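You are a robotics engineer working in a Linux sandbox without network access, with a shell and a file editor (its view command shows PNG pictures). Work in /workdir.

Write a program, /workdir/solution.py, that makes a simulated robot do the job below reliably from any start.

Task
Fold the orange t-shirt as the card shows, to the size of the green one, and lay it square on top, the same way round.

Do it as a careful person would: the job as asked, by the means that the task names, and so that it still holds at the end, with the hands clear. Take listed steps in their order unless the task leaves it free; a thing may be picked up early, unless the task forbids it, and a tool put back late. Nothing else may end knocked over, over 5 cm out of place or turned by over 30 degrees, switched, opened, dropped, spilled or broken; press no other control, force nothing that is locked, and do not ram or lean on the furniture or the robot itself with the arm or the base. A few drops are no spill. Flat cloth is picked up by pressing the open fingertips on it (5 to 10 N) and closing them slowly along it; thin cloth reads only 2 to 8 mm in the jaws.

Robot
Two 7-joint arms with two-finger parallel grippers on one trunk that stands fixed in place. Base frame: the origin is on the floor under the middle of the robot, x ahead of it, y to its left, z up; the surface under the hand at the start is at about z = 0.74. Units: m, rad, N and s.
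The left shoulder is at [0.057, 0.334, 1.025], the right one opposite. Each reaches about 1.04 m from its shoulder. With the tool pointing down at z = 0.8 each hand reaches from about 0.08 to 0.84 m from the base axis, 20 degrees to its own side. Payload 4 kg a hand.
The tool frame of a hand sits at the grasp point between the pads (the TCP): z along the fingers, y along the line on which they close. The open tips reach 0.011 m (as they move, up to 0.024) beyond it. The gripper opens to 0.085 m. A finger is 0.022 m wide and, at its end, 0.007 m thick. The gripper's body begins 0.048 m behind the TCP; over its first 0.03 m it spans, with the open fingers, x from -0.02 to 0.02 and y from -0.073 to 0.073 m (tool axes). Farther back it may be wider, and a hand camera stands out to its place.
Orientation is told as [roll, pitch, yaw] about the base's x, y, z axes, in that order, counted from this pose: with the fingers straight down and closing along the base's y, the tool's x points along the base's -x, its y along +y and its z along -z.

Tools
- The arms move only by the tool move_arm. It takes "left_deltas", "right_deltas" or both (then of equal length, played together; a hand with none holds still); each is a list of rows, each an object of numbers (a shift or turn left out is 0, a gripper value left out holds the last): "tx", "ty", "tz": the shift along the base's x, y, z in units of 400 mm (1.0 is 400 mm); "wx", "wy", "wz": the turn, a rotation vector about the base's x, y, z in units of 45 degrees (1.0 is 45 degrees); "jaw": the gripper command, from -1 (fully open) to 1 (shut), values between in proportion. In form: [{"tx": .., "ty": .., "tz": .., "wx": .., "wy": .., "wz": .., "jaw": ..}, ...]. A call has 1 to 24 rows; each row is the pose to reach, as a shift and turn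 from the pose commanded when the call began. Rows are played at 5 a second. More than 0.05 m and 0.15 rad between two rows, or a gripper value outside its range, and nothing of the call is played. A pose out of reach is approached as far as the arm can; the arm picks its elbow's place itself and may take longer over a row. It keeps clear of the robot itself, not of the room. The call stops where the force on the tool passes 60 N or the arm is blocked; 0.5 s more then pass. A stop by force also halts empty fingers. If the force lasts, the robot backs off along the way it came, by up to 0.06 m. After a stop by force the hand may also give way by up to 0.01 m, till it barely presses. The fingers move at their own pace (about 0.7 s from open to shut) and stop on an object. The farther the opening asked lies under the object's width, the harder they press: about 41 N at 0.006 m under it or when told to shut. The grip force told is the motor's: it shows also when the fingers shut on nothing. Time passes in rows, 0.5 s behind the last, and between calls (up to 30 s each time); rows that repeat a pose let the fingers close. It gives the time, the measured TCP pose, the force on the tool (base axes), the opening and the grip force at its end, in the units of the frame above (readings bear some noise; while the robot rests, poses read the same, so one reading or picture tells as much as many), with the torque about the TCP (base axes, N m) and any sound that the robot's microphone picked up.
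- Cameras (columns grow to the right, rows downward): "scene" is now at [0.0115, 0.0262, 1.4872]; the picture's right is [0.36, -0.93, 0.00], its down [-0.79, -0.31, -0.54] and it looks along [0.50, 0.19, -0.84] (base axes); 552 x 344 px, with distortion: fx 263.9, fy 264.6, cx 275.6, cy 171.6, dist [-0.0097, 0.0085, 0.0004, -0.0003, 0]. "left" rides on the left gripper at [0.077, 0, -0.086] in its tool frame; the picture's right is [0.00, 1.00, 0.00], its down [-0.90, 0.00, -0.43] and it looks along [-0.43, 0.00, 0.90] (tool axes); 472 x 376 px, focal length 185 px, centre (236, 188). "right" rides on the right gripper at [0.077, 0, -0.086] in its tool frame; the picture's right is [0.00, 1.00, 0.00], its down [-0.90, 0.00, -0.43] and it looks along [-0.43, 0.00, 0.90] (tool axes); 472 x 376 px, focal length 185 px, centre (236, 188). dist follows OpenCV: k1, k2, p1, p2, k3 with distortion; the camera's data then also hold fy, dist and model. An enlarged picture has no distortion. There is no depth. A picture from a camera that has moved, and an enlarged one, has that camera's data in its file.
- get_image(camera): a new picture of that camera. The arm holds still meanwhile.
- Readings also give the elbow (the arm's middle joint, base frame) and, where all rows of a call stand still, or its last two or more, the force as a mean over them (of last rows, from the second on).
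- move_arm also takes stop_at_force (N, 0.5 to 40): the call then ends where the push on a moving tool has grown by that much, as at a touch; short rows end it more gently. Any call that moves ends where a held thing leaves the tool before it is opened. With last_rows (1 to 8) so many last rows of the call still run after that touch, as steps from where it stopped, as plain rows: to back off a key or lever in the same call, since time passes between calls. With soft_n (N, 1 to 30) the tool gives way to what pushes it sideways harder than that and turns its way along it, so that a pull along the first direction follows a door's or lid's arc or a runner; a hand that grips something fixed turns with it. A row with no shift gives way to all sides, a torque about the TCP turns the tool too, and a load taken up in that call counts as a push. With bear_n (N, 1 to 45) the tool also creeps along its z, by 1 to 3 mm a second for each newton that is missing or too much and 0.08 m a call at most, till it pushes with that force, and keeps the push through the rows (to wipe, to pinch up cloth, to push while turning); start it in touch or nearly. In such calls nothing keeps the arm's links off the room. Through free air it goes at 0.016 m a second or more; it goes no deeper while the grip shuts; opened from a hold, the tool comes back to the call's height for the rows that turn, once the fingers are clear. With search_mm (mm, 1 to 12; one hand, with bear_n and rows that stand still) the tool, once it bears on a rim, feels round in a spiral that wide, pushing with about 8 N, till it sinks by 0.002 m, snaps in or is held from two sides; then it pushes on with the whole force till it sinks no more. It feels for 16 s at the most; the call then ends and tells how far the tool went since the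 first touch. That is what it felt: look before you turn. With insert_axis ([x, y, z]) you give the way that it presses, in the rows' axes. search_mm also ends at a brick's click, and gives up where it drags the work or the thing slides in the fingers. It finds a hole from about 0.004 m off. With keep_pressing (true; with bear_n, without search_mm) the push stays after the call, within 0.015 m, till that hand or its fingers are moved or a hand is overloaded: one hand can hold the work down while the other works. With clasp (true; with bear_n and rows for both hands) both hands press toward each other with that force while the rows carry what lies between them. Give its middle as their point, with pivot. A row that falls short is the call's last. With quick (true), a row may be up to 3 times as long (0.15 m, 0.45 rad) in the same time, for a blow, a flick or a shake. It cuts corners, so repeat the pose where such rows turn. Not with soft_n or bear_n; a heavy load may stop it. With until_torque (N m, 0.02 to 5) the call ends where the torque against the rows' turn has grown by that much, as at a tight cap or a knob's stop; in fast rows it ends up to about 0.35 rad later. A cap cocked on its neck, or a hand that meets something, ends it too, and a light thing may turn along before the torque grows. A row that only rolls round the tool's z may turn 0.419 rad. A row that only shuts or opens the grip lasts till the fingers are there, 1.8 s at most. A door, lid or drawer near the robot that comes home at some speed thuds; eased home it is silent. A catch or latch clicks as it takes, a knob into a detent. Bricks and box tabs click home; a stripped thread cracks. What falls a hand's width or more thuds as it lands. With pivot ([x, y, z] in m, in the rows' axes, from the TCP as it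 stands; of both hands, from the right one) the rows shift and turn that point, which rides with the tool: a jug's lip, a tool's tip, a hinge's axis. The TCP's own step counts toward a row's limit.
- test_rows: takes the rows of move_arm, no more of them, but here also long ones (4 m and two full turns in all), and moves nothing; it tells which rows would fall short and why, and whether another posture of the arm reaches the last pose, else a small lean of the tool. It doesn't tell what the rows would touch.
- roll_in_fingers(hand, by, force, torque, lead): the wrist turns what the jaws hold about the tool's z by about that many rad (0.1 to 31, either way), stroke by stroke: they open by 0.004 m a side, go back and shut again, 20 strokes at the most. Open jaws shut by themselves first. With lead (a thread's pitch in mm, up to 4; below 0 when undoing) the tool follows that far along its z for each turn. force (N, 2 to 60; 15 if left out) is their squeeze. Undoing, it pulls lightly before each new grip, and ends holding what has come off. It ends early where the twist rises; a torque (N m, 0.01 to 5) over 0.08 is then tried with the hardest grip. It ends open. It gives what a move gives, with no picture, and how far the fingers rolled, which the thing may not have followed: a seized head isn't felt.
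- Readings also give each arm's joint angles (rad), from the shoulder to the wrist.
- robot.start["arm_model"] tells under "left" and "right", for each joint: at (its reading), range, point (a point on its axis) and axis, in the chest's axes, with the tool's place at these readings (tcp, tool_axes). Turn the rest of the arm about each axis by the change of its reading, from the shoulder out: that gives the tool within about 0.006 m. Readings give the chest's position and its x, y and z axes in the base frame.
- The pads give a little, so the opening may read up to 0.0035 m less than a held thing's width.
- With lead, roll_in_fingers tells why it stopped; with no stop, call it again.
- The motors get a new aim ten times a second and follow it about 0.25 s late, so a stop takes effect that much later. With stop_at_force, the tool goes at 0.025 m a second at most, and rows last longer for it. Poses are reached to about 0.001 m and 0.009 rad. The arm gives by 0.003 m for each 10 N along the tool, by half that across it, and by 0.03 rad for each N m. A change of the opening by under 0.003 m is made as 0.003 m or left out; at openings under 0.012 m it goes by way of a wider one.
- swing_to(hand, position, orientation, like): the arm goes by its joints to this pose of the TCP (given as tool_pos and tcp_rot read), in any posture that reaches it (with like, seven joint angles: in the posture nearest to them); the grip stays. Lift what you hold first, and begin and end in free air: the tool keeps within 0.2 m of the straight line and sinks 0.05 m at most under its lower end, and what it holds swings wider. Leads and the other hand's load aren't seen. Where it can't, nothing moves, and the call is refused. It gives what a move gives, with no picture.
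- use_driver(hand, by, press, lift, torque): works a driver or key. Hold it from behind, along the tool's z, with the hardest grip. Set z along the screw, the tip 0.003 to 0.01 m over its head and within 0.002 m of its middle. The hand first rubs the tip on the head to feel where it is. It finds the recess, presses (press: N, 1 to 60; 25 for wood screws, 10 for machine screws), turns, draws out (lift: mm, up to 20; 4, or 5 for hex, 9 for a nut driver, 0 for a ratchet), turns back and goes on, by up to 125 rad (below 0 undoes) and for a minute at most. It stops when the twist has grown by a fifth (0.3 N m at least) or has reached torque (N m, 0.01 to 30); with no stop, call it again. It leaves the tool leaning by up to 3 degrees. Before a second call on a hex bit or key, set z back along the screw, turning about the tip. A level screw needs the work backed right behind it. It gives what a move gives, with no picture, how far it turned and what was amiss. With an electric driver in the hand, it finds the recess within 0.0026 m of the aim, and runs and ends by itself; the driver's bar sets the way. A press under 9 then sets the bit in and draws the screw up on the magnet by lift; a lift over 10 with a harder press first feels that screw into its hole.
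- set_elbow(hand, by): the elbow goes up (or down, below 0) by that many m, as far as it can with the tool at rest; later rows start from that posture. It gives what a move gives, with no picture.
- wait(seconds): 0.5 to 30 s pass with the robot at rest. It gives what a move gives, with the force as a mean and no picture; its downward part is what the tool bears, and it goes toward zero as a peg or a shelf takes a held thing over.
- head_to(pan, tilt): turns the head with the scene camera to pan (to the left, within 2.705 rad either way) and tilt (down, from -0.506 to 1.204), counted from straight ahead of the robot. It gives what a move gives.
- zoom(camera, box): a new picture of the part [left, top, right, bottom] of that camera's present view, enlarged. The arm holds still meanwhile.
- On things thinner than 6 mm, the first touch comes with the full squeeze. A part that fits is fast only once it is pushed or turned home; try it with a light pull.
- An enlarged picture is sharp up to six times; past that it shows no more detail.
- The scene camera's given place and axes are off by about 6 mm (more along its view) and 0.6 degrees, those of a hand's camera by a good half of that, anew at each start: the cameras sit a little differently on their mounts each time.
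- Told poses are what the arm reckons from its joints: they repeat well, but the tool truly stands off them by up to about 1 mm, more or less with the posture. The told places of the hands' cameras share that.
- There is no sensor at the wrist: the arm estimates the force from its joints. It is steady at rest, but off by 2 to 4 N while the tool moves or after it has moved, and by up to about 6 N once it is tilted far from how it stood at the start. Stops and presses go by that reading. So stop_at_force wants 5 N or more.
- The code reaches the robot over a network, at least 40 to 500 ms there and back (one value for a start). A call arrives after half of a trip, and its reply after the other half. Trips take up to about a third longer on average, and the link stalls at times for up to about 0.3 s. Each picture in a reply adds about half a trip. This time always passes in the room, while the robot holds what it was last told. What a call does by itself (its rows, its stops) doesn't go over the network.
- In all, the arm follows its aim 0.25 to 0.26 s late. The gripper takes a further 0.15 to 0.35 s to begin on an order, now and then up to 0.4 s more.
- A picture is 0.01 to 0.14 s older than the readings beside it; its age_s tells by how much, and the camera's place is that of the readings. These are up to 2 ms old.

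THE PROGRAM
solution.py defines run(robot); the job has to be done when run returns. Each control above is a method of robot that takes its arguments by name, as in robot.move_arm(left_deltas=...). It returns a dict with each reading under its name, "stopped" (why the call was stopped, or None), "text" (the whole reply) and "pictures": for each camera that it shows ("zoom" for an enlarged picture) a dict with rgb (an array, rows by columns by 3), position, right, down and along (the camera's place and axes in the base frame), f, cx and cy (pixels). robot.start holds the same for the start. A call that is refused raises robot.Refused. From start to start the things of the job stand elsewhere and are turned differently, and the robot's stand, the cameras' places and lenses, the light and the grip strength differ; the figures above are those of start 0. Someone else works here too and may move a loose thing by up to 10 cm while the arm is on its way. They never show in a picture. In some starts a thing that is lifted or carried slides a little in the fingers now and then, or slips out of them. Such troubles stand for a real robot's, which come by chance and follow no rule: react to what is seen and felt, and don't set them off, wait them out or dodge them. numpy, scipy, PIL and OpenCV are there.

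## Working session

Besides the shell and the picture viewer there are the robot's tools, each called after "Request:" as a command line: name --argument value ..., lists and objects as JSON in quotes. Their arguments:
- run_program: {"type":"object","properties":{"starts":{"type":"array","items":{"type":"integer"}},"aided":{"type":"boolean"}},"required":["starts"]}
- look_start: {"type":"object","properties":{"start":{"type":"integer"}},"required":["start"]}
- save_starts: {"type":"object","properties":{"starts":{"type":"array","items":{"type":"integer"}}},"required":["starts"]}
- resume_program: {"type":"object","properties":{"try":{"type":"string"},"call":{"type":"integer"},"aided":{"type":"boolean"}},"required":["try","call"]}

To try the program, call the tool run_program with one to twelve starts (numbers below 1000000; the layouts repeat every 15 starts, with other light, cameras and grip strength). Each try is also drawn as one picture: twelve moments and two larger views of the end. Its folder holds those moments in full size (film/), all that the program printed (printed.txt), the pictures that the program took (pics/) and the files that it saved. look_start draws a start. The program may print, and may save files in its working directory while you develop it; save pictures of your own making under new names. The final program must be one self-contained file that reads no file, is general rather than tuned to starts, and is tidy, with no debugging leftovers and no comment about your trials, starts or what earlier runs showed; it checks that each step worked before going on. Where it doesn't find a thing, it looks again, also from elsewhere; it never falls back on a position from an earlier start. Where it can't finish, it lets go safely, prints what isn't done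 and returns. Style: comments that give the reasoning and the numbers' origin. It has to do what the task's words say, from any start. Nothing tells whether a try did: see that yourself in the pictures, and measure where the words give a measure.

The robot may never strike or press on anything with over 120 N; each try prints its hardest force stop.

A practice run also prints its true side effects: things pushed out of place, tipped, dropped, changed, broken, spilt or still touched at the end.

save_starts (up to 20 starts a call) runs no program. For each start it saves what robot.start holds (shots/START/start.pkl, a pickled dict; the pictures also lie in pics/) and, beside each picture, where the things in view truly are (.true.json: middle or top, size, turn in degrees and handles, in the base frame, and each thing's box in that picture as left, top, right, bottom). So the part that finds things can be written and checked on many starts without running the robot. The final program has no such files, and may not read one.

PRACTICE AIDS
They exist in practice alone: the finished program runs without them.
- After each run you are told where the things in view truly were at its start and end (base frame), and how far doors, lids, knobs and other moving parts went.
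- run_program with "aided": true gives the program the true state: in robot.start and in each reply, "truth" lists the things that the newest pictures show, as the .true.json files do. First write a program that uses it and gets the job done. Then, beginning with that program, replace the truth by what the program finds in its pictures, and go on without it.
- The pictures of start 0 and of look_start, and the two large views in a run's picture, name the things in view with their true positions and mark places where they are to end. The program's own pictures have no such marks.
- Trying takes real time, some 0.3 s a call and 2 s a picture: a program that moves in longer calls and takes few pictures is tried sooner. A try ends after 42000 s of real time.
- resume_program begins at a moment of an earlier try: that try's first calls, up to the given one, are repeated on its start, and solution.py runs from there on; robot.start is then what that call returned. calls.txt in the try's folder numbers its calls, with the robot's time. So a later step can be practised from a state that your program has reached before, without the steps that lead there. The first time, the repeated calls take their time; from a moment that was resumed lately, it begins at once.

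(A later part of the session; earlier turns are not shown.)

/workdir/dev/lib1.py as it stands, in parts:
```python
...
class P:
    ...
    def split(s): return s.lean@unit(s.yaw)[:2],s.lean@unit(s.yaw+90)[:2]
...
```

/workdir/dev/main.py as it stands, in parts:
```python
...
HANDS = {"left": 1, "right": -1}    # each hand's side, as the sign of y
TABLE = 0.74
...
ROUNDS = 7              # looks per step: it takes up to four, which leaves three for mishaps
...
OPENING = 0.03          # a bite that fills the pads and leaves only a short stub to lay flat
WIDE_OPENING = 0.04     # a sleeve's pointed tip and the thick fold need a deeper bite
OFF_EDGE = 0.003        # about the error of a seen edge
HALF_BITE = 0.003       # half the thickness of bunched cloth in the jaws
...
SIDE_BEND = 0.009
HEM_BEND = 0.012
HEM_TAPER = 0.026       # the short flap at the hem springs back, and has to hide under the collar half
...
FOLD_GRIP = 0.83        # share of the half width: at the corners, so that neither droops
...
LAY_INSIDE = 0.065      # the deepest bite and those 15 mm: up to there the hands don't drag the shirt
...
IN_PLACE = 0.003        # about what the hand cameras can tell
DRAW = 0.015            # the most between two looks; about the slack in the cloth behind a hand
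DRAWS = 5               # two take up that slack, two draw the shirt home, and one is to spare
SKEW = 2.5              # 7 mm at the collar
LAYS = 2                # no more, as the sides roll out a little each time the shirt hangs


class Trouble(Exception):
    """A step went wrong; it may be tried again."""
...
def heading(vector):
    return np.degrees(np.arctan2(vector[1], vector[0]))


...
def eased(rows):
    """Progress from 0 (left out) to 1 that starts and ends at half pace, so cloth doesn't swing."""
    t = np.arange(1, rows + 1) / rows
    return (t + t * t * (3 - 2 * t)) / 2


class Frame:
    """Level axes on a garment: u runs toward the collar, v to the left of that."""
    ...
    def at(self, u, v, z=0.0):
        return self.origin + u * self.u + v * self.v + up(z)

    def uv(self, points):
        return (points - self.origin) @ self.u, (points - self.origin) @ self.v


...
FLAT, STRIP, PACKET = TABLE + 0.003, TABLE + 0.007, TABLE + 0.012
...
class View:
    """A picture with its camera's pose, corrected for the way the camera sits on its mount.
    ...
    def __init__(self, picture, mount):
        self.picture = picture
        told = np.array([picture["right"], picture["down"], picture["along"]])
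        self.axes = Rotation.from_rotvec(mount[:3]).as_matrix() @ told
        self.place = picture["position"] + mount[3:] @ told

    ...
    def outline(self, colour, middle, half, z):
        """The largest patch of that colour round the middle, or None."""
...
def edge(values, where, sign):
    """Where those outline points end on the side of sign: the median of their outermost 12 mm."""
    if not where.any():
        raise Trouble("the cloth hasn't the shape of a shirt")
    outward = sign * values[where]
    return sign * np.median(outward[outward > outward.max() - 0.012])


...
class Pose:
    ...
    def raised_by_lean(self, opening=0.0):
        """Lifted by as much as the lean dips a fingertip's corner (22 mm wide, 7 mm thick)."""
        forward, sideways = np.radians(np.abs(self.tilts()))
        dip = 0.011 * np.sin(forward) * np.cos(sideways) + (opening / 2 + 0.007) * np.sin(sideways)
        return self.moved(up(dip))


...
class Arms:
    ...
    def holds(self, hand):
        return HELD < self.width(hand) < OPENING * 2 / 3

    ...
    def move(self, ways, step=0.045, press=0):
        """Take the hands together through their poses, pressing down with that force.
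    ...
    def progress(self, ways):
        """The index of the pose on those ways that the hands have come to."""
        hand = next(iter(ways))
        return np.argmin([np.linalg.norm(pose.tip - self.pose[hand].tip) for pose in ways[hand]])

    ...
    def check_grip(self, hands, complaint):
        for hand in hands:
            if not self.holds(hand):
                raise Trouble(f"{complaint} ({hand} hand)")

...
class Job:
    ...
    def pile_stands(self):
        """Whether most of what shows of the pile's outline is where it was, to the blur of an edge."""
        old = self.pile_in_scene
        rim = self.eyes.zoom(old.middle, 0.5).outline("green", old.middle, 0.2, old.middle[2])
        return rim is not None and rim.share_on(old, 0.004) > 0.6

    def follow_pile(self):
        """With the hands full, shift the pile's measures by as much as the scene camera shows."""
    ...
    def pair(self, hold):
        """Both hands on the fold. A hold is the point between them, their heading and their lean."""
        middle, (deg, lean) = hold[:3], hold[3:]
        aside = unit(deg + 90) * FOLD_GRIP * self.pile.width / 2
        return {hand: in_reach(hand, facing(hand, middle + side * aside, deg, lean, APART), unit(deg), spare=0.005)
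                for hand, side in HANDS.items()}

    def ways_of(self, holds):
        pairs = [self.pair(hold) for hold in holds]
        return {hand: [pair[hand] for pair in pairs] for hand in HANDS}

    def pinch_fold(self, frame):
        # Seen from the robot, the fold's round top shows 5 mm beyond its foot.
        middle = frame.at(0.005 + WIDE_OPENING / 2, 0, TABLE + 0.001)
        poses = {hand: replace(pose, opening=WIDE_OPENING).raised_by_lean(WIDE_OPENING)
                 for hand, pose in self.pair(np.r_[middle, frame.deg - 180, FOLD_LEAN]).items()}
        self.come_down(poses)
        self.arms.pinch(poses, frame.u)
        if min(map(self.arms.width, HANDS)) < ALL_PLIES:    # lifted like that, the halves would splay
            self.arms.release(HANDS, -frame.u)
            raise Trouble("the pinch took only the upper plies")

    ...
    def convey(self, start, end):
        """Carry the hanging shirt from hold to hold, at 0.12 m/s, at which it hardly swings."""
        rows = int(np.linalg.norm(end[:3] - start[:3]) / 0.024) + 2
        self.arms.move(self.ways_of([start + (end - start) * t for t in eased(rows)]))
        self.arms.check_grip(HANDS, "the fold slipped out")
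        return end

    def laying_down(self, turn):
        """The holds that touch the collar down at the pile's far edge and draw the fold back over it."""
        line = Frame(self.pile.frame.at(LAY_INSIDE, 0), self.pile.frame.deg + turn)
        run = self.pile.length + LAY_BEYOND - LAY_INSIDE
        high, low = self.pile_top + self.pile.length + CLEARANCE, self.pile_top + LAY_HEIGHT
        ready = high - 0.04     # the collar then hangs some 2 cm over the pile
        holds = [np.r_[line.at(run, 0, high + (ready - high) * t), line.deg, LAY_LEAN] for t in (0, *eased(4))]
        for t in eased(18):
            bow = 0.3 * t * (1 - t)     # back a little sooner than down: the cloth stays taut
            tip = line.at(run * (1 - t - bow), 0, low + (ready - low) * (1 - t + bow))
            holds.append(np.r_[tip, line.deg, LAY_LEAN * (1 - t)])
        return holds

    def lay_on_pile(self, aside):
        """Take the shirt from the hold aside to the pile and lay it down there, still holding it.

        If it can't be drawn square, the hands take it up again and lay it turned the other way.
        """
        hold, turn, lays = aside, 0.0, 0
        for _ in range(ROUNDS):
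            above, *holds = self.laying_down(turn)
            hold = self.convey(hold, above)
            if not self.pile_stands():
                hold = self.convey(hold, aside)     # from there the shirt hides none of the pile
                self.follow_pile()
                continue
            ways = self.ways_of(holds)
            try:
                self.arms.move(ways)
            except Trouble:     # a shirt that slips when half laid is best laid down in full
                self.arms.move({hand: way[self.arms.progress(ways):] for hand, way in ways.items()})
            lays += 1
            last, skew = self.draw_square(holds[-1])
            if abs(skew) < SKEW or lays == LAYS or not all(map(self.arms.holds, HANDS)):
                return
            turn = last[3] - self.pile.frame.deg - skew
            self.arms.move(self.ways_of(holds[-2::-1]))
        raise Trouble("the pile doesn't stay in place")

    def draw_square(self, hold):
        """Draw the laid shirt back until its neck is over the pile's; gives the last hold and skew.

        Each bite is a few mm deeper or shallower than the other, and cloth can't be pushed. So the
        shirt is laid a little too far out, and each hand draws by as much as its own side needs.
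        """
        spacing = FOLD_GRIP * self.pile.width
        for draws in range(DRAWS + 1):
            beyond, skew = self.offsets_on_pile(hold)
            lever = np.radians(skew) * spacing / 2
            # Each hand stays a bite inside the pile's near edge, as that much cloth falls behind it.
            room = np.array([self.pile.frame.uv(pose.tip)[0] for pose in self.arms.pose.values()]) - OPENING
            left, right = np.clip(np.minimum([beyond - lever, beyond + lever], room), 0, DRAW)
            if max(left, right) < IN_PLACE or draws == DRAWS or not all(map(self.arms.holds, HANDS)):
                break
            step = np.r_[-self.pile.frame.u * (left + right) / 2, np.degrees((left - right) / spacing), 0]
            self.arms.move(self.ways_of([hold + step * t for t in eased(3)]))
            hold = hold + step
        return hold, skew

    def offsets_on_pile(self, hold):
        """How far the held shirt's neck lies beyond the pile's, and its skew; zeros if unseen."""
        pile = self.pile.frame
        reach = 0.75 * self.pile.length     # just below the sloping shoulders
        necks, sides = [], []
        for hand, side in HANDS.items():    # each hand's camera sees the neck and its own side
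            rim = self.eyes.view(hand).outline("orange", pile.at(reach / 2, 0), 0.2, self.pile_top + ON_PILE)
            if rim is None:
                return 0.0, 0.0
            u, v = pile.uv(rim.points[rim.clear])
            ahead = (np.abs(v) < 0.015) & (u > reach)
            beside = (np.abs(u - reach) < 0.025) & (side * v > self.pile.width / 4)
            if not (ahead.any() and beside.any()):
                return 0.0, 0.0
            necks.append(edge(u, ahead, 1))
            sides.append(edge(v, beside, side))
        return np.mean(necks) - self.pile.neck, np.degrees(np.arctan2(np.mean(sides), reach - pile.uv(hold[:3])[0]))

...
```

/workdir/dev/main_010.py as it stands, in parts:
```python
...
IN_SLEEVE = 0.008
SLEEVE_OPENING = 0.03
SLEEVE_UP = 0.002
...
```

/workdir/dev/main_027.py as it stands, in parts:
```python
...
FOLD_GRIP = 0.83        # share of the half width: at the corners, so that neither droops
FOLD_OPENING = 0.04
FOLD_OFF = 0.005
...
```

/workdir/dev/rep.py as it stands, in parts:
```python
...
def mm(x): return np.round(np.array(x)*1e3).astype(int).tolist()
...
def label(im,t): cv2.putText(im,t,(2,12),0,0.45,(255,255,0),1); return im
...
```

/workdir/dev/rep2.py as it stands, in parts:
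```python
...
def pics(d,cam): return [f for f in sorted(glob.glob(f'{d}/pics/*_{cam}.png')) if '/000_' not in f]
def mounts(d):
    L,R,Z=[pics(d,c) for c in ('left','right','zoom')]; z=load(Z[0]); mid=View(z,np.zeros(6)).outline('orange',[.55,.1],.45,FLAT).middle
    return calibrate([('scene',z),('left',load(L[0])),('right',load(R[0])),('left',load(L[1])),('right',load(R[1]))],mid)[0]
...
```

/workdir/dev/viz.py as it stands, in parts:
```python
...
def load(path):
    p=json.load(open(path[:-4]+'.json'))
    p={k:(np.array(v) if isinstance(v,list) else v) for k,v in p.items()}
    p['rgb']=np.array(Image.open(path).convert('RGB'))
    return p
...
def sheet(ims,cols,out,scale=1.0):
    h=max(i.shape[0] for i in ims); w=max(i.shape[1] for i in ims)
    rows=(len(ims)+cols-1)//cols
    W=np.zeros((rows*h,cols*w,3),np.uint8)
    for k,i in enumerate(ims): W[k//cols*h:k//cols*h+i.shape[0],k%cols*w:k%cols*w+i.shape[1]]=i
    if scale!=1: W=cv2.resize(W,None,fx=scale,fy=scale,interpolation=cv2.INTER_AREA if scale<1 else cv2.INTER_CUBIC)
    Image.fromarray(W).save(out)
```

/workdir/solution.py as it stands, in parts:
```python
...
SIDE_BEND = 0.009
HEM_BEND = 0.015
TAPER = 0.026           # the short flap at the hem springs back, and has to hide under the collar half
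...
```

View /tmp/a.png

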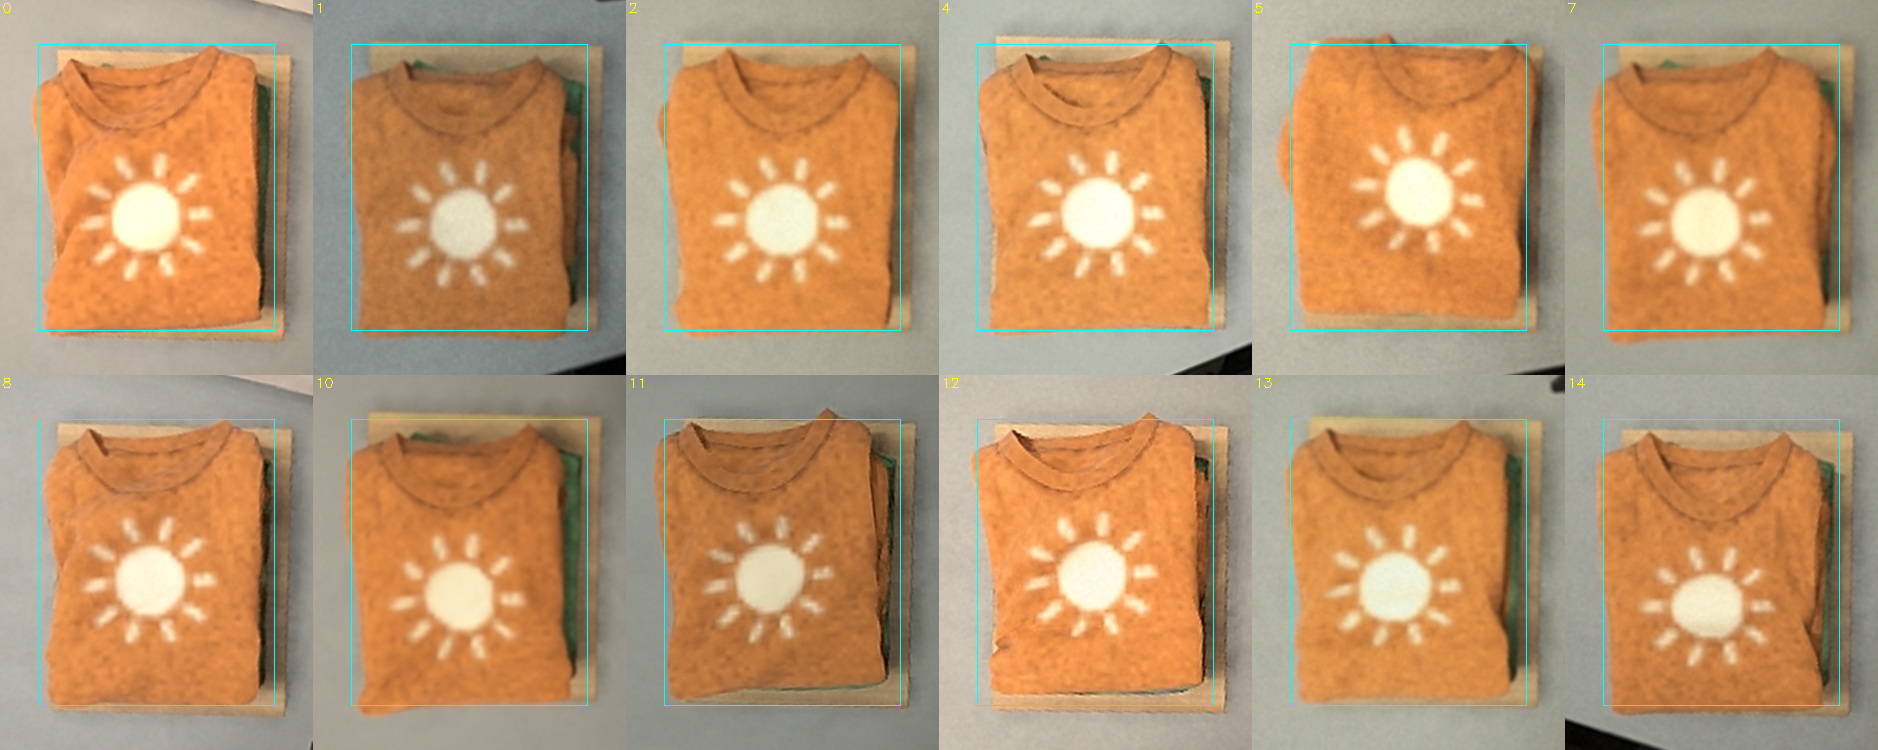

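```bash
cd /workdir/dev; python - <<'E'
import re,json,glob,numpy as np
from main import *
for pre in ('026','027','028'):
  for d in sorted(glob.glob(f'/workdir/runs/{pre}_start*'),key=lambda s:int(s.split('start')[1])):
    t=open(d+'/log.txt').read()
    T=[(m[1],json.loads(m[2])) for m in re.finditer(r'TRUTH (\w+) (\{.*\})',t)]
    P=[x for tag,x in T if tag=='pinch'][3:]; H=[x for tag,x in T if tag=='hung'][0]
    tips=np.array(H['tips']); mid=tips.mean(0); G=Frame(mid,heading(tips[0]-tips[1])-90); o=H['o']
    sk=G.uv(np.array(o['neck']))[1]; hm=np.mean([G.uv(np.array(c))[1] for c in o['own_corners'][:2]])
    print(d[-11:],[(np.round(np.array(x['w'])*1e3,1).tolist(), np.round((np.array(x['tips'])[:,2]-.74)*1e3,1).tolist()) for x in P],np.round(np.array(H['w'])*1e3,1).tolist(),'neck',round(sk*1e3),'hem',round(hm*1e3))
E
ls ../runs/028_start5/pics | sed -n '60,140p' | grep png | tr '\n' ' '
```

```text
/026_start0 [([8.4, 8.0], [5.6, 6.9])] [7.7, 7.7] neck 6 hem 1
/026_start1 [([8.3, 7.7], [7.0, 6.3])] [7.7, 6.8] neck 7 hem -1
/026_start2 [([7.6, 7.6], [6.3, 6.4])] [7.6, 6.8] neck -5 hem -2
/026_start3 [([8.5, 8.2], [5.4, 7.6])] [7.5, 7.1] neck 5 hem -1
/026_start4 [([8.1, 7.2], [7.0, 7.8])] [7.2, 6.7] neck 4 hem 0
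/026_start5 [([7.6, 8.5], [6.9, 6.0])] [7.2, 7.6] neck 8 hem 1
/026_start6 [([7.3, 8.4], [6.4, 6.7])] [6.8, 7.7] neck -1 hem -2
/026_start7 [([8.4, 8.0], [7.4, 6.5])] [7.6, 7.2] neck -17 hem -3
026_start10 [([6.8, 8.4], [6.1, 6.1])] [6.5, 7.7] neck 0 hem 2
026_start11 [([6.8, 7.6], [5.5, 6.5])] [6.4, 7.2] neck -6 hem -6
026_start12 [([6.8, 7.1], [5.4, 7.4])] [6.5, 6.8] neck 6 hem 2
026_start13 [([8.0, 8.0], [7.0, 7.2])] [7.7, 7.7] neck 8 hem 6
/027_start0 [([7.7, 8.0], [6.2, 6.7])] [6.6, 7.3] neck 12 hem -1
/027_start1 [([8.3, 7.1], [7.7, 6.3])] [7.1, 6.5] neck 17 hem 8
/027_start2 [([8.0, 8.4], [6.5, 5.9])] [7.2, 8.0] neck -7 hem 0
/027_start3 [([8.5, 8.5], [6.4, 6.6])] [7.1, 7.5] neck 6 hem 6
/027_start4 [([7.2, 7.5], [6.1, 6.7])] [6.7, 6.7] neck -4 hem -3
/027_start5 [([7.6, 7.2], [6.5, 6.7])] [6.8, 6.8] neck 4 hem 6
/027_start6 [([6.8, 7.9], [6.0, 6.6])] [6.4, 6.8] neck -1 hem 0
/027_start7 [([8.0, 4.4], [7.9, 6.1])] [7.2, 2.0] neck 45 hem -12
/027_start8 [([7.2, 7.2], [5.6, 6.8])] [6.5, 7.2] neck -12 hem -8
/027_start9 [([7.7, 7.9], [5.8, 7.3])] [7.2, 7.2] neck 1 hem -5
027_start10 [([8.1, 7.7], [5.6, 6.6])] [6.8, 6.8] neck 7 hem 2
027_start12 [([6.8, 7.7], [5.5, 8.0])] [6.0, 7.1] neck 0 hem -2
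/028_start0 [([7.3, 8.0], [5.9, 7.1])] [6.6, 7.3] neck 1 hem -1
/028_start1 [([8.0, 8.0], [6.3, 5.5])] [7.7, 7.1] neck 7 hem -4
/028_start2 [([8.0, 8.0], [6.1, 6.6]), ([7.6, 8.0], [5.6, 6.0])] [7.2, 7.2] neck -18 hem -5
/028_start4 [([6.7, 7.5], [6.9, 6.3])] [6.4, 7.2] neck -3 hem 1
/028_start5 [([6.5, 7.6], [5.4, 5.8])] [5.9, 6.8] neck -39 hem -3
/028_start7 [([8.4, 8.0], [8.2, 6.5])] [7.2, 7.2] neck 12 hem -1
/028_start8 [([6.8, 7.2], [5.6, 7.8]), ([6.8, 7.2], [5.4, 6.3])] [6.5, 7.2] neck -2 hem -6
028_start10 [([8.1, 7.1], [6.3, 5.9])] [6.8, 6.5] neck 9 hem 1
028_start11 [([8.0, 8.0], [6.6, 7.3])] [6.8, 7.2] neck 6 hem -3
028_start12 [([7.7, 7.1], [5.5, 7.1])] [6.5, 6.8] neck 2 hem -6
028_start13 [([7.2, 7.7], [6.0, 7.4]), ([7.7, 7.7], [5.8, 5.6])] [7.2, 7.2] neck 10 hem -3
028_start14 [([7.3, 7.5], [6.9, 7.2])] [6.7, 6.7] neck 2 hem 4
070_left.png 080_zoom.png 081_zoom.png 083_left.png 084_right.png 093_zoom.png 096_zoom.png 097_zoom.png 099_left.png 100_right.png 107_zoom.png 108_zoom.png 110_left.png 111_right.png 113_left.png 114_right.png 117_left.png 118_right.png 120_left.png 121_right.png 123_left.png 124_right.png 128_zoom.png 129_zoom.png 131_left.png 132_right.png 134_left.png 135_right.png 138_left.png 139_right.png 141_left.png 142_right.png 144_left.png 145_right.png 147_left.png 148_right.png 154_right.png 155_zoom.png 160_left.png 164_left.png 
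```

```bash
cd /workdir/dev; python - <<'E'
from rep2 import *
d='/workdir/runs/028_start5/pics/'
ims=[]
for f in ('096_zoom','099_left','100_right','107_zoom'):
    im=load(d+f+'.png')['rgb']
    if f=='096_zoom': im=im[120:344,140:420]
    ims.append(label(cv2.resize(im,(472,376)),f))
d='/workdir/runs/028_start4/pics/'
print([os.path.basename(f) for f in sorted(glob.glob(d+'*.png'))][28:44])
sheet(ims,4,'/tmp/a.png')
E
```

```text
['068_right.png', '069_left.png', '079_zoom.png', '080_zoom.png', '082_left.png', '083_right.png', '092_zoom.png', '094_zoom.png', '095_zoom.png', '098_left.png', '099_right.png', '105_zoom.png', '106_zoom.png', '109_left.png', '110_right.png', '112_left.png']
```

View /tmp/a.png

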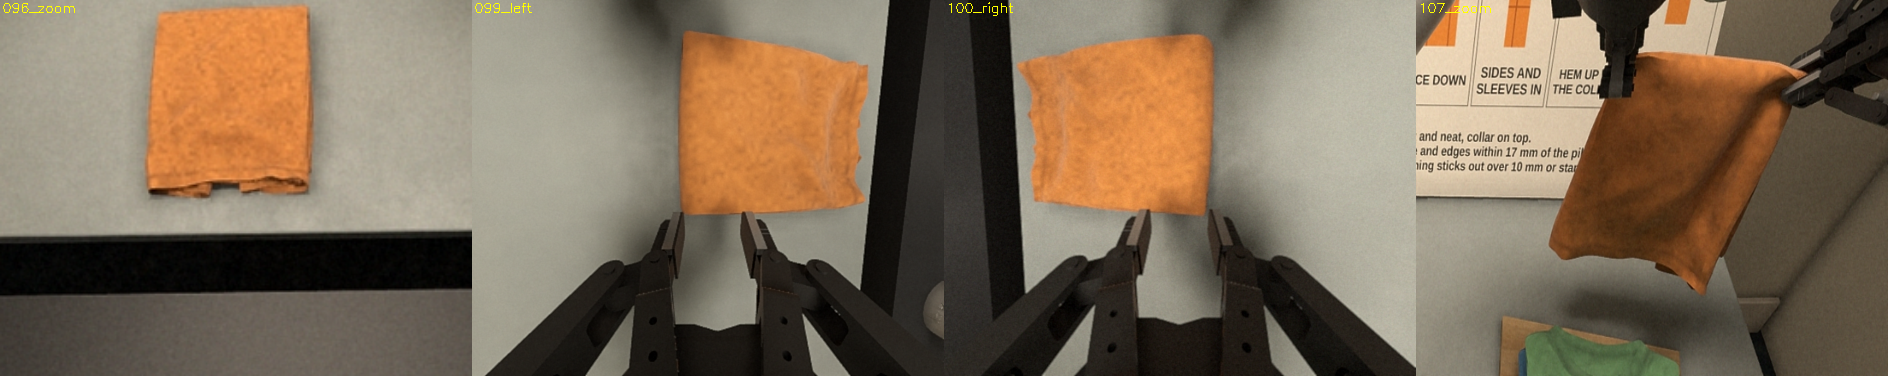

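```bash
cd /workdir/dev; cat > fp.py <<'E'
from rep2 import *
import re,json
rows=[]
for pre in sys.argv[1].split(','):
  for d in sorted(glob.glob(f'/workdir/runs/{pre}_start*'),key=lambda s:int(s.split('start')[1])):
    t=open(d+'/log.txt').read(); M=mounts(d); var=eval(t.splitlines()[0])
    T=[(m[1],json.loads(m[2])) for m in re.finditer(r'TRUTH (\w+) (\{.*\})',t)]
    P=[x for tag,x in T if tag=='pinch'][-1]; H=[x for tag,x in T if tag=='hung'][0]
    tips=np.array(H['tips']); mid=tips.mean(0); G=Frame(mid,heading(tips[0]-tips[1])-90); o=H['o']
    sk=G.uv(np.array(o['neck']))[1]; nl=mid[2]-o['neck'][2]; hl=[mid[2]-c[2] for c in sorted(o['own_corners'][:2],key=lambda c:-G.uv(np.array(c))[1])]
    op=var.get('FOLD_OPENING',0.044 if pre=='026' else 0.04)
    tp=np.array(P['tips']); out=[]
    for i,(h,side) in enumerate(HANDS.items()):
        best=None
        for f in pics(d,h):
            p=load(f); 
            if abs(p['position'][2]-.89)<.03 and abs(p['position'][0]-tp[i][0])<.06 and abs(p['position'][1]-tp[i][1]-side*.1)<.05: best=p
        K=Frame(tp[i],heading(tp[0]-tp[1])+90)   # u toward the collar
        v=View(best,M[h]); r=v.outline('orange',tp[i],0.15,PACKET); u,w=K.uv(r.points[r.clear])
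        e=edge(u,np.abs(w-side*.005)<.01,-1); s=edge(w,(u>-.02)&(u<.02),-side)
        out+=[(-e-(op-0.003))*1e3, -side*s*1e3]   # how far the edge lay beyond the outer finger; side edge beyond the hand
    rows.append([*out,*(np.array(P['w'])*1e3),sk*1e3,nl*1e3,*(np.array(hl)*1e3)])
    print(d[-11:],'op',op,'edge beyond outer finger L %.1f R %.1f'%(out[0],out[2]),'side L %.1f R %.1f'%(out[1],out[3]),np.round(np.array(P['w'])*1e3,1),'neck',mm([sk,nl]),'hem',mm(hl))
np.save('/tmp/fp.npy',rows)
E
python fp.py 026,027,028
```

```text
Traceback (most recent call last):
  File "/workdir/dev/fp.py", line 19, in <module>
    v=View(best,M[h]); r=v.outline('orange',tp[i],0.15,PACKET); u,w=K.uv(r.points[r.clear])
  File "/workdir/dev/main.py", line 159, in __init__
    told = np.array([picture["right"], picture["down"], picture["along"]])
                     ~~~~~~~^^^^^^^^^
TypeError: 'NoneType' object is not subscriptable
```

```bash
cd /workdir/dev; python - <<'E'
from rep2 import *
d='/workdir/runs/028_start5'
print(load(d+'/pics/099_left.png')['position'],load(d+'/pics/100_right.png')['position'])
E
grep 'TRUTH pinch' ../runs/028_start5/log.txt | tail -1 | grep -o '"tips.*'
```

```text
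[0.4743 0.1248 0.9469] [0.4753 0.0446 0.9476]
"tips": [[0.4346831171587247, 0.15664616565398198, 0.7454478563837645], [0.4381014321580059, 0.013708956324721504, 0.7457870712232677]], "tilts": [[20.431304254313197, -9.946654513902965], [20.175253735450262, 9.584857902636708]], "w": [0.0065, 0.0076]}
```

```bash
cd /workdir/dev; sed -i "s/abs(p\['position'\]\[2\]-.89)<.03/abs(p['position'][2]-.947)<.02/; s/-tp\[i\]\[1\]-side\*.1)<.05/-tp[i][1]+side*.03)<.03/" fp.py; python fp.py 026,027,028
```

```text
/026_start0 op 0.044 edge beyond outer finger L -6.2 R -11.8 side L 15.2 R 18.0 [8.4 8. ] neck [6, 181] hem [189, 185]
/026_start1 op 0.044 edge beyond outer finger L -4.1 R -4.7 side L 14.3 R 16.5 [8.3 7.7] neck [7, 185] hem [191, 186]
/026_start2 op 0.044 edge beyond outer finger L -5.0 R -5.0 side L 14.0 R 19.0 [7.6 7.6] neck [-5, 187] hem [190, 185]
/026_start3 op 0.044 edge beyond outer finger L -4.0 R -3.0 side L 13.0 R 15.1 [8.5 8.2] neck [5, 182] hem [187, 188]
/026_start4 op 0.044 edge beyond outer finger L -3.4 R -5.6 side L 15.1 R 17.9 [8.1 7.2] neck [4, 185] hem [190, 187]
/026_start5 op 0.044 edge beyond outer finger L -8.0 R -9.0 side L 16.9 R 17.8 [7.6 8.5] neck [8, 186] hem [182, 181]
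/026_start6 op 0.044 edge beyond outer finger L -3.0 R 0.2 side L 14.2 R 17.7 [7.3 8.4] neck [-1, 187] hem [194, 181]
/026_start7 op 0.044 edge beyond outer finger L -2.3 R -7.8 side L 15.0 R 20.0 [8.4 8. ] neck [-17, 186] hem [193, 178]
026_start10 op 0.044 edge beyond outer finger L -5.1 R -3.0 side L 13.0 R 17.0 [6.8 8.4] neck [0, 180] hem [192, 190]
026_start11 op 0.044 edge beyond outer finger L -4.8 R -7.7 side L 14.8 R 17.0 [6.8 7.6] neck [-6, 191] hem [193, 182]
026_start12 op 0.044 edge beyond outer finger L -3.0 R -5.0 side L 15.0 R 18.0 [6.8 7.1] neck [6, 182] hem [194, 192]
026_start13 op 0.044 edge beyond outer finger L -6.1 R -7.9 side L 16.7 R 18.0 [8. 8.] neck [8, 175] hem [193, 185]
/027_start0 op 0.04 edge beyond outer finger L -5.0 R -6.8 side L 16.3 R 19.9 [7.7 8. ] neck [12, 180] hem [186, 189]
/027_start1 op 0.036 edge beyond outer finger L 2.8 R 2.2 side L 14.0 R 13.0 [8.3 7.1] neck [17, 187] hem [189, 186]
/027_start2 op 0.04 edge beyond outer finger L -0.1 R 0.1 side L 12.6 R 15.8 [8.  8.4] neck [-7, 183] hem [189, 183]
/027_start3 op 0.04 edge beyond outer finger L -2.0 R 1.1 side L 12.0 R 14.0 [8.5 8.5] neck [6, 178] hem [182, 183]
/027_start4 op 0.036 edge beyond outer finger L 3.8 R -2.7 side L 15.8 R 20.0 [7.2 7.5] neck [-4, 184] hem [189, 183]
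/027_start5 op 0.04 edge beyond outer finger L -6.1 R -0.9 side L 15.2 R 17.9 [7.6 7.2] neck [4, 186] hem [194, 183]
/027_start6 op 0.04 edge beyond outer finger L -2.4 R 1.3 side L 15.2 R 19.0 [6.8 7.9] neck [-1, 195] hem [191, 177]
/027_start7 op 0.036 edge beyond outer finger L 3.9 R 6.0 side L 13.9 R 17.0 [8.  4.4] neck [45, 204] hem [194, 195]
/027_start8 op 0.04 edge beyond outer finger L -1.2 R -3.7 side L 14.0 R 18.6 [7.2 7.2] neck [-12, 185] hem [190, 184]
/027_start9 op 0.04 edge beyond outer finger L 0.9 R 0.4 side L 14.0 R 16.0 [7.7 7.9] neck [1, 183] hem [190, 187]
027_start10 op 0.036 edge beyond outer finger L 2.0 R 1.1 side L 10.1 R 14.1 [8.1 7.7] neck [7, 188] hem [182, 187]
027_start12 op 0.04 edge beyond outer finger L 0.1 R -5.1 side L 14.0 R 17.1 [6.8 7.7] neck [0, 183] hem [196, 188]
/028_start0 op 0.04 edge beyond outer finger L -1.8 R -4.7 side L 15.0 R 19.0 [7.3 8. ] neck [1, 177] hem [191, 189]
/028_start1 op 0.04 edge beyond outer finger L -2.4 R -0.5 side L 13.1 R 13.8 [8. 8.] neck [7, 188] hem [190, 189]
/028_start2 op 0.04 edge beyond outer finger L -1.4 R -0.0 side L 13.0 R 15.7 [7.6 8. ] neck [-18, 182] hem [187, 182]
/028_start4 op 0.04 edge beyond outer finger L -5.0 R -3.9 side L 16.8 R 19.0 [6.7 7.5] neck [-3, 183] hem [195, 191]
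/028_start5 op 0.04 edge beyond outer finger L -0.2 R -2.9 side L 14.0 R 17.0 [6.5 7.6] neck [-39, 186] hem [195, 189]
/028_start7 op 0.04 edge beyond outer finger L -4.0 R -1.0 side L 16.0 R 20.0 [8.4 8. ] neck [12, 183] hem [195, 192]
/028_start8 op 0.04 edge beyond outer finger L -3.4 R 0.8 side L 11.2 R 13.7 [6.8 7.2] neck [-2, 180] hem [185, 182]
028_start10 op 0.04 edge beyond outer finger L -3.4 R -1.8 side L 12.9 R 13.5 [8.1 7.1] neck [9, 179] hem [189, 189]
028_start11 op 0.04 edge beyond outer finger L -5.3 R -4.9 side L 14.1 R 18.2 [8. 8.] neck [6, 180] hem [190, 193]
028_start12 op 0.04 edge beyond outer finger L -0.2 R -0.9 side L 15.0 R 16.9 [7.7 7.1] neck [2, 185] hem [191, 186]
028_start13 op 0.04 edge beyond outer finger L -3.0 R -1.0 side L 11.0 R 11.0 [7.7 7.7] neck [10, 178] hem [192, 189]
028_start14 op 0.04 edge beyond outer finger L -6.0 R -2.1 side L 13.1 R 15.0 [7.3 7.5] neck [2, 178] hem [190, 192]
```

```bash
cd /workdir/dev; python - <<'E'
s=open('main.py').read()
def rep(a,b):
    global s
    assert s.count(a)==1,a
    s=s.replace(a,b)
rep("HEM_BEND = 0.012","HEM_BEND = 0.015")
rep("""WIDE_OPENING = 0.04     # a sleeve's pointed tip and the thick fold need a deeper bite
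""","""SLEEVE_OPENING = 0.04   # a sleeve's pointed tip needs a deeper bite
FOLD_OPENING = 0.044    # and so does the thick fold, with room for the outer finger to clear it
""")
a=s.index("        # Seen from the robot, the fold's round top"); b=s.index("                 for hand, pose in self.pair(np.r_[middle")
s=s[:a]+"""        # Seen from the robot, the fold's round top shows 6 mm beyond its foot. The outer finger
        # comes down 5 mm clear of that foot: on the roll, it would miss the lowest plies.
        middle = frame.at(0.001 + FOLD_OPENING / 2, 0, TABLE + 0.001)
        poses = {hand: replace(pose, opening=FOLD_OPENING).raised_by_lean(FOLD_OPENING)
"""+s[b:]
s=s.replace("WIDE_OPENING","SLEEVE_OPENING")
rep("""SKEW = 2.5              # 7 mm at the collar
LAYS = 2                # no more, as the sides roll out a little each time the shirt hangs
""","")
rep("""    def laying_down(self, turn):
""","""    def laying_down(self):
""")
rep("""        line = Frame(self.pile.frame.at(LAY_INSIDE, 0), self.pile.frame.deg + turn)
""","""        line = Frame(self.pile.frame.at(LAY_INSIDE, 0), self.pile.frame.deg)
""")
a=s.index("    def lay_on_pile"); b=s.index("    def draw_square")
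s=s[:a]+'''    def lay_on_pile(self, aside):
        """Take the shirt from the hold aside to the pile and lay it down there, still holding it."""
        for _ in range(ROUNDS):
            above, *holds = self.laying_down()
            self.convey(aside, above)
            if self.pile_stands():
                break
            self.convey(above, aside)   # from there the shirt hides none of the pile
            self.follow_pile()
        else:
            raise Trouble("the pile doesn't stay in place")
        ways = self.ways_of(holds)
        try:
            self.arms.move(ways)
        except Trouble:     # a shirt that slips when half laid is best laid down in full
            self.arms.move({hand: way[self.arms.progress(ways):] for hand, way in ways.items()})
        self.draw_square(holds[-1])

'''+s[b:]
rep('''        self.arms.check_grip(HANDS, "the fold slipped out")
        return end
''','''        self.arms.check_grip(HANDS, "the fold slipped out")
''')
a=s.index("    def draw_square"); b=s.index("    def offsets_on_pile")
s=s[:a]+'''    def draw_square(self, hold):
        """Draw the laid shirt back until its neck is over the pile's and it lies straight.

        Each bite is a few mm deeper or shallower than the other, and cloth can't be pushed. So the
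        shirt is laid a little too far out, and each hand draws by as much as its own side needs.
        """
        spacing = FOLD_GRIP * self.pile.width
        for _ in range(DRAWS):
            if not all(map(self.arms.holds, HANDS)):    # one hand alone would draw it askew
                return
            beyond, skew = self.offsets_on_pile(hold)
            lever = np.radians(skew) * spacing / 2
            # Each hand stays a bite inside the pile's near edge, as that much cloth falls behind it.
            room = np.array([self.pile.frame.uv(self.arms.pose[hand].tip)[0] for hand in HANDS]) - OPENING
            left, right = np.clip(np.minimum([beyond - lever, beyond + lever], room), 0, DRAW)
            if max(left, right) < IN_PLACE:
                return
            step = np.r_[-self.pile.frame.u * (left + right) / 2, np.degrees((left - right) / spacing), 0]
            self.arms.move(self.ways_of([hold + step * t for t in eased(3)]))
            hold = hold + step

'''+s[b:]
open('main.py','w').write(s)
E
grep -n "SLEEVE_OPENING\|FOLD_OPENING" main.py; python -m pyflakes main.py 2>/dev/null; awk 'length>120' main.py; sed -n 28,72p main.py; timeout 500 python fake2.py /workdir/dev/main.py 3 2>&1 | tail -4
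EV="{84:'pile'}" timeout 200 python fake2.py /workdir/dev/main.py 3 | tail -4;  EV="{85:'slip'}" timeout 200 python fake2.py /workdir/dev/main.py 3 | tail -4
```

```text
40:SLEEVE_OPENING = 0.04   # a sleeve's pointed tip needs a deeper bite
41:FOLD_OPENING = 0.044    # and so does the thick fold, with room for the outer finger to clear it
799:            tip = np.array([sleeve - SLEEVE_OPENING / 2, middle[1] + self.length / 4 * np.sign(deg), TABLE])
818:            opening = OPENING if hand == hem_hand else SLEEVE_OPENING
950:        middle = frame.at(0.001 + FOLD_OPENING / 2, 0, TABLE + 0.001)
951:        poses = {hand: replace(pose, opening=FOLD_OPENING).raised_by_lean(FOLD_OPENING)
ELBOW_UP = [-0.2, 0.6, -0.7, 1.6, 0.4, 1.2]     # joints 1 to 6, all far from their ends
HEAD_TILT = 1.05                    # rad; puts the middle of the table mid-picture

# ---- What the task calls neat.
EDGE_LIMIT = 0.025
STICK_OUT_LIMIT = 0.015
ROUNDS = 7              # looks per step: it takes up to four, which leaves three for mishaps

# ---- Pinching. The jaws close across an edge, the outer finger just off it, to scoop up every ply.
PINCH_FORCE = 7         # N; the middle of the 5 to 10 that flat cloth wants
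DRAG_FORCE = 5          # N; the least push that stands out from the error of the force reading
OPENING = 0.03          # a bite that fills the pads and leaves only a short stub to lay flat
SLEEVE_OPENING = 0.04   # a sleeve's pointed tip needs a deeper bite
FOLD_OPENING = 0.044    # and so does the thick fold, with room for the outer finger to clear it
OFF_EDGE = 0.003        # about the error of a seen edge
HALF_BITE = 0.003       # half the thickness of bunched cloth in the jaws
JAW_STEP = 0.0033       # just over the least step that the jaws make
LAST_GAP = 0.013        # under 12 mm they make no small steps, so from here they shut in one
HELD = 0.001            # cloth reads 2 mm or more in the jaws, nothing reads 0
APART = 20              # sideways lean that keeps two hands' cameras off each other

# ---- Folding. Cloth doesn't crease but rounds over, and the bend uses up length: the line that an
# edge is mirrored in lies outside the finished edge by about half of what is stacked there.
SIDE_BEND = 0.009
HEM_BEND = 0.015
HEM_TAPER = 0.026       # the short flap at the hem springs back, and has to hide under the collar half
SLEEVE_TAPER = 0.008    # what each side rolls out again at the shoulder while the shirt hangs
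HEM_GRIP = 0.72         # share of the half width: a finger's width in from the rolled sides

# ---- Turning over.
FOLD_GRIP = 0.83        # share of the half width: at the corners, so that neither droops
ALL_PLIES = 0.0055      # between the 7 to 8 mm of the whole fold in the jaws and the 4 of its upper half
FOLD_LEAN = 10          # sets the inner finger 7 mm up, on the pressed layers, the outer on the table
CLEARANCE = 0.033       # of the hanging collar over the pile; the bite adds as much again
LAY_BEYOND = 0.040      # how far the hands have come back by the time the sinking collar touches
LAY_HEIGHT = 0.042      # of the fingertips over the pile: 15 mm clear of the layers, which else pucker
LAY_INSIDE = 0.065      # the deepest bite and those 15 mm: up to there the hands don't drag the shirt
LAY_LEAN = -25          # back toward the robot, which lengthens the reach at the pile's far edge
IN_PLACE = 0.003        # about what the hand cameras can tell
DRAW = 0.015            # the most between two looks; about the slack in the cloth behind a hand
DRAWS = 5               # two take up that slack, two draw the shirt home, and one is to spare


class Trouble(Exception):
    """A step went wrong; it may be tried again."""
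not done: laying it square and neat (0.222 x 0.180 m on a pile of 0.221 x 0.180, edges within 0.031, 0.001 sticks out)
3 calls 95 t 151 pinches 4 cpu 5
not done: laying it square and neat (0.222 x 0.180 m on a pile of 0.221 x 0.180, edges within 0.031, 0.001 sticks out)
3 calls 99 t 162 pinches 4 cpu 5
not done: laying it square and neat (0.222 x 0.181 m on a pile of 0.221 x 0.180, edges within 0.075, 0.001 sticks out)
3 calls 94 t 151 pinches 4 cpu 5
```

```bash
cd /workdir/dev; for e in 78 80 82; do EV="{$e:'slip'}" timeout 200 python fake2.py /workdir/dev/main.py 3 | tail -3; done; cp main.py main_029.py; cp main.py ../solution.py; python -c "
import random; r=random.Random(29); n=[r.randrange(2000,66000)*15+k for k in (0,1,2,3,4,5,6,7,9,11,13,14)]; print(n)"
```

```text
not done: laying it square and neat (0.222 x 0.180 m on a pile of 0.221 x 0.180, edges within 0.031, 0.001 sticks out)
3 calls 95 t 151 pinches 4 cpu 5
not done: laying it square and neat (0.222 x 0.180 m on a pile of 0.221 x 0.180, edges within 0.031, 0.001 sticks out)
3 calls 95 t 151 pinches 4 cpu 5
trying again: the pinch took no cloth (left hand)
not done: laying it square and neat (0.222 x 0.180 m on a pile of 0.221 x 0.180, edges within 0.031, 0.001 sticks out)
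3 calls 106 t 166 pinches 5 cpu 6
[568815, 104821, 369962, 618378, 860524, 625460, 313701, 115267, 531684, 941531, 367993, 416264]
```

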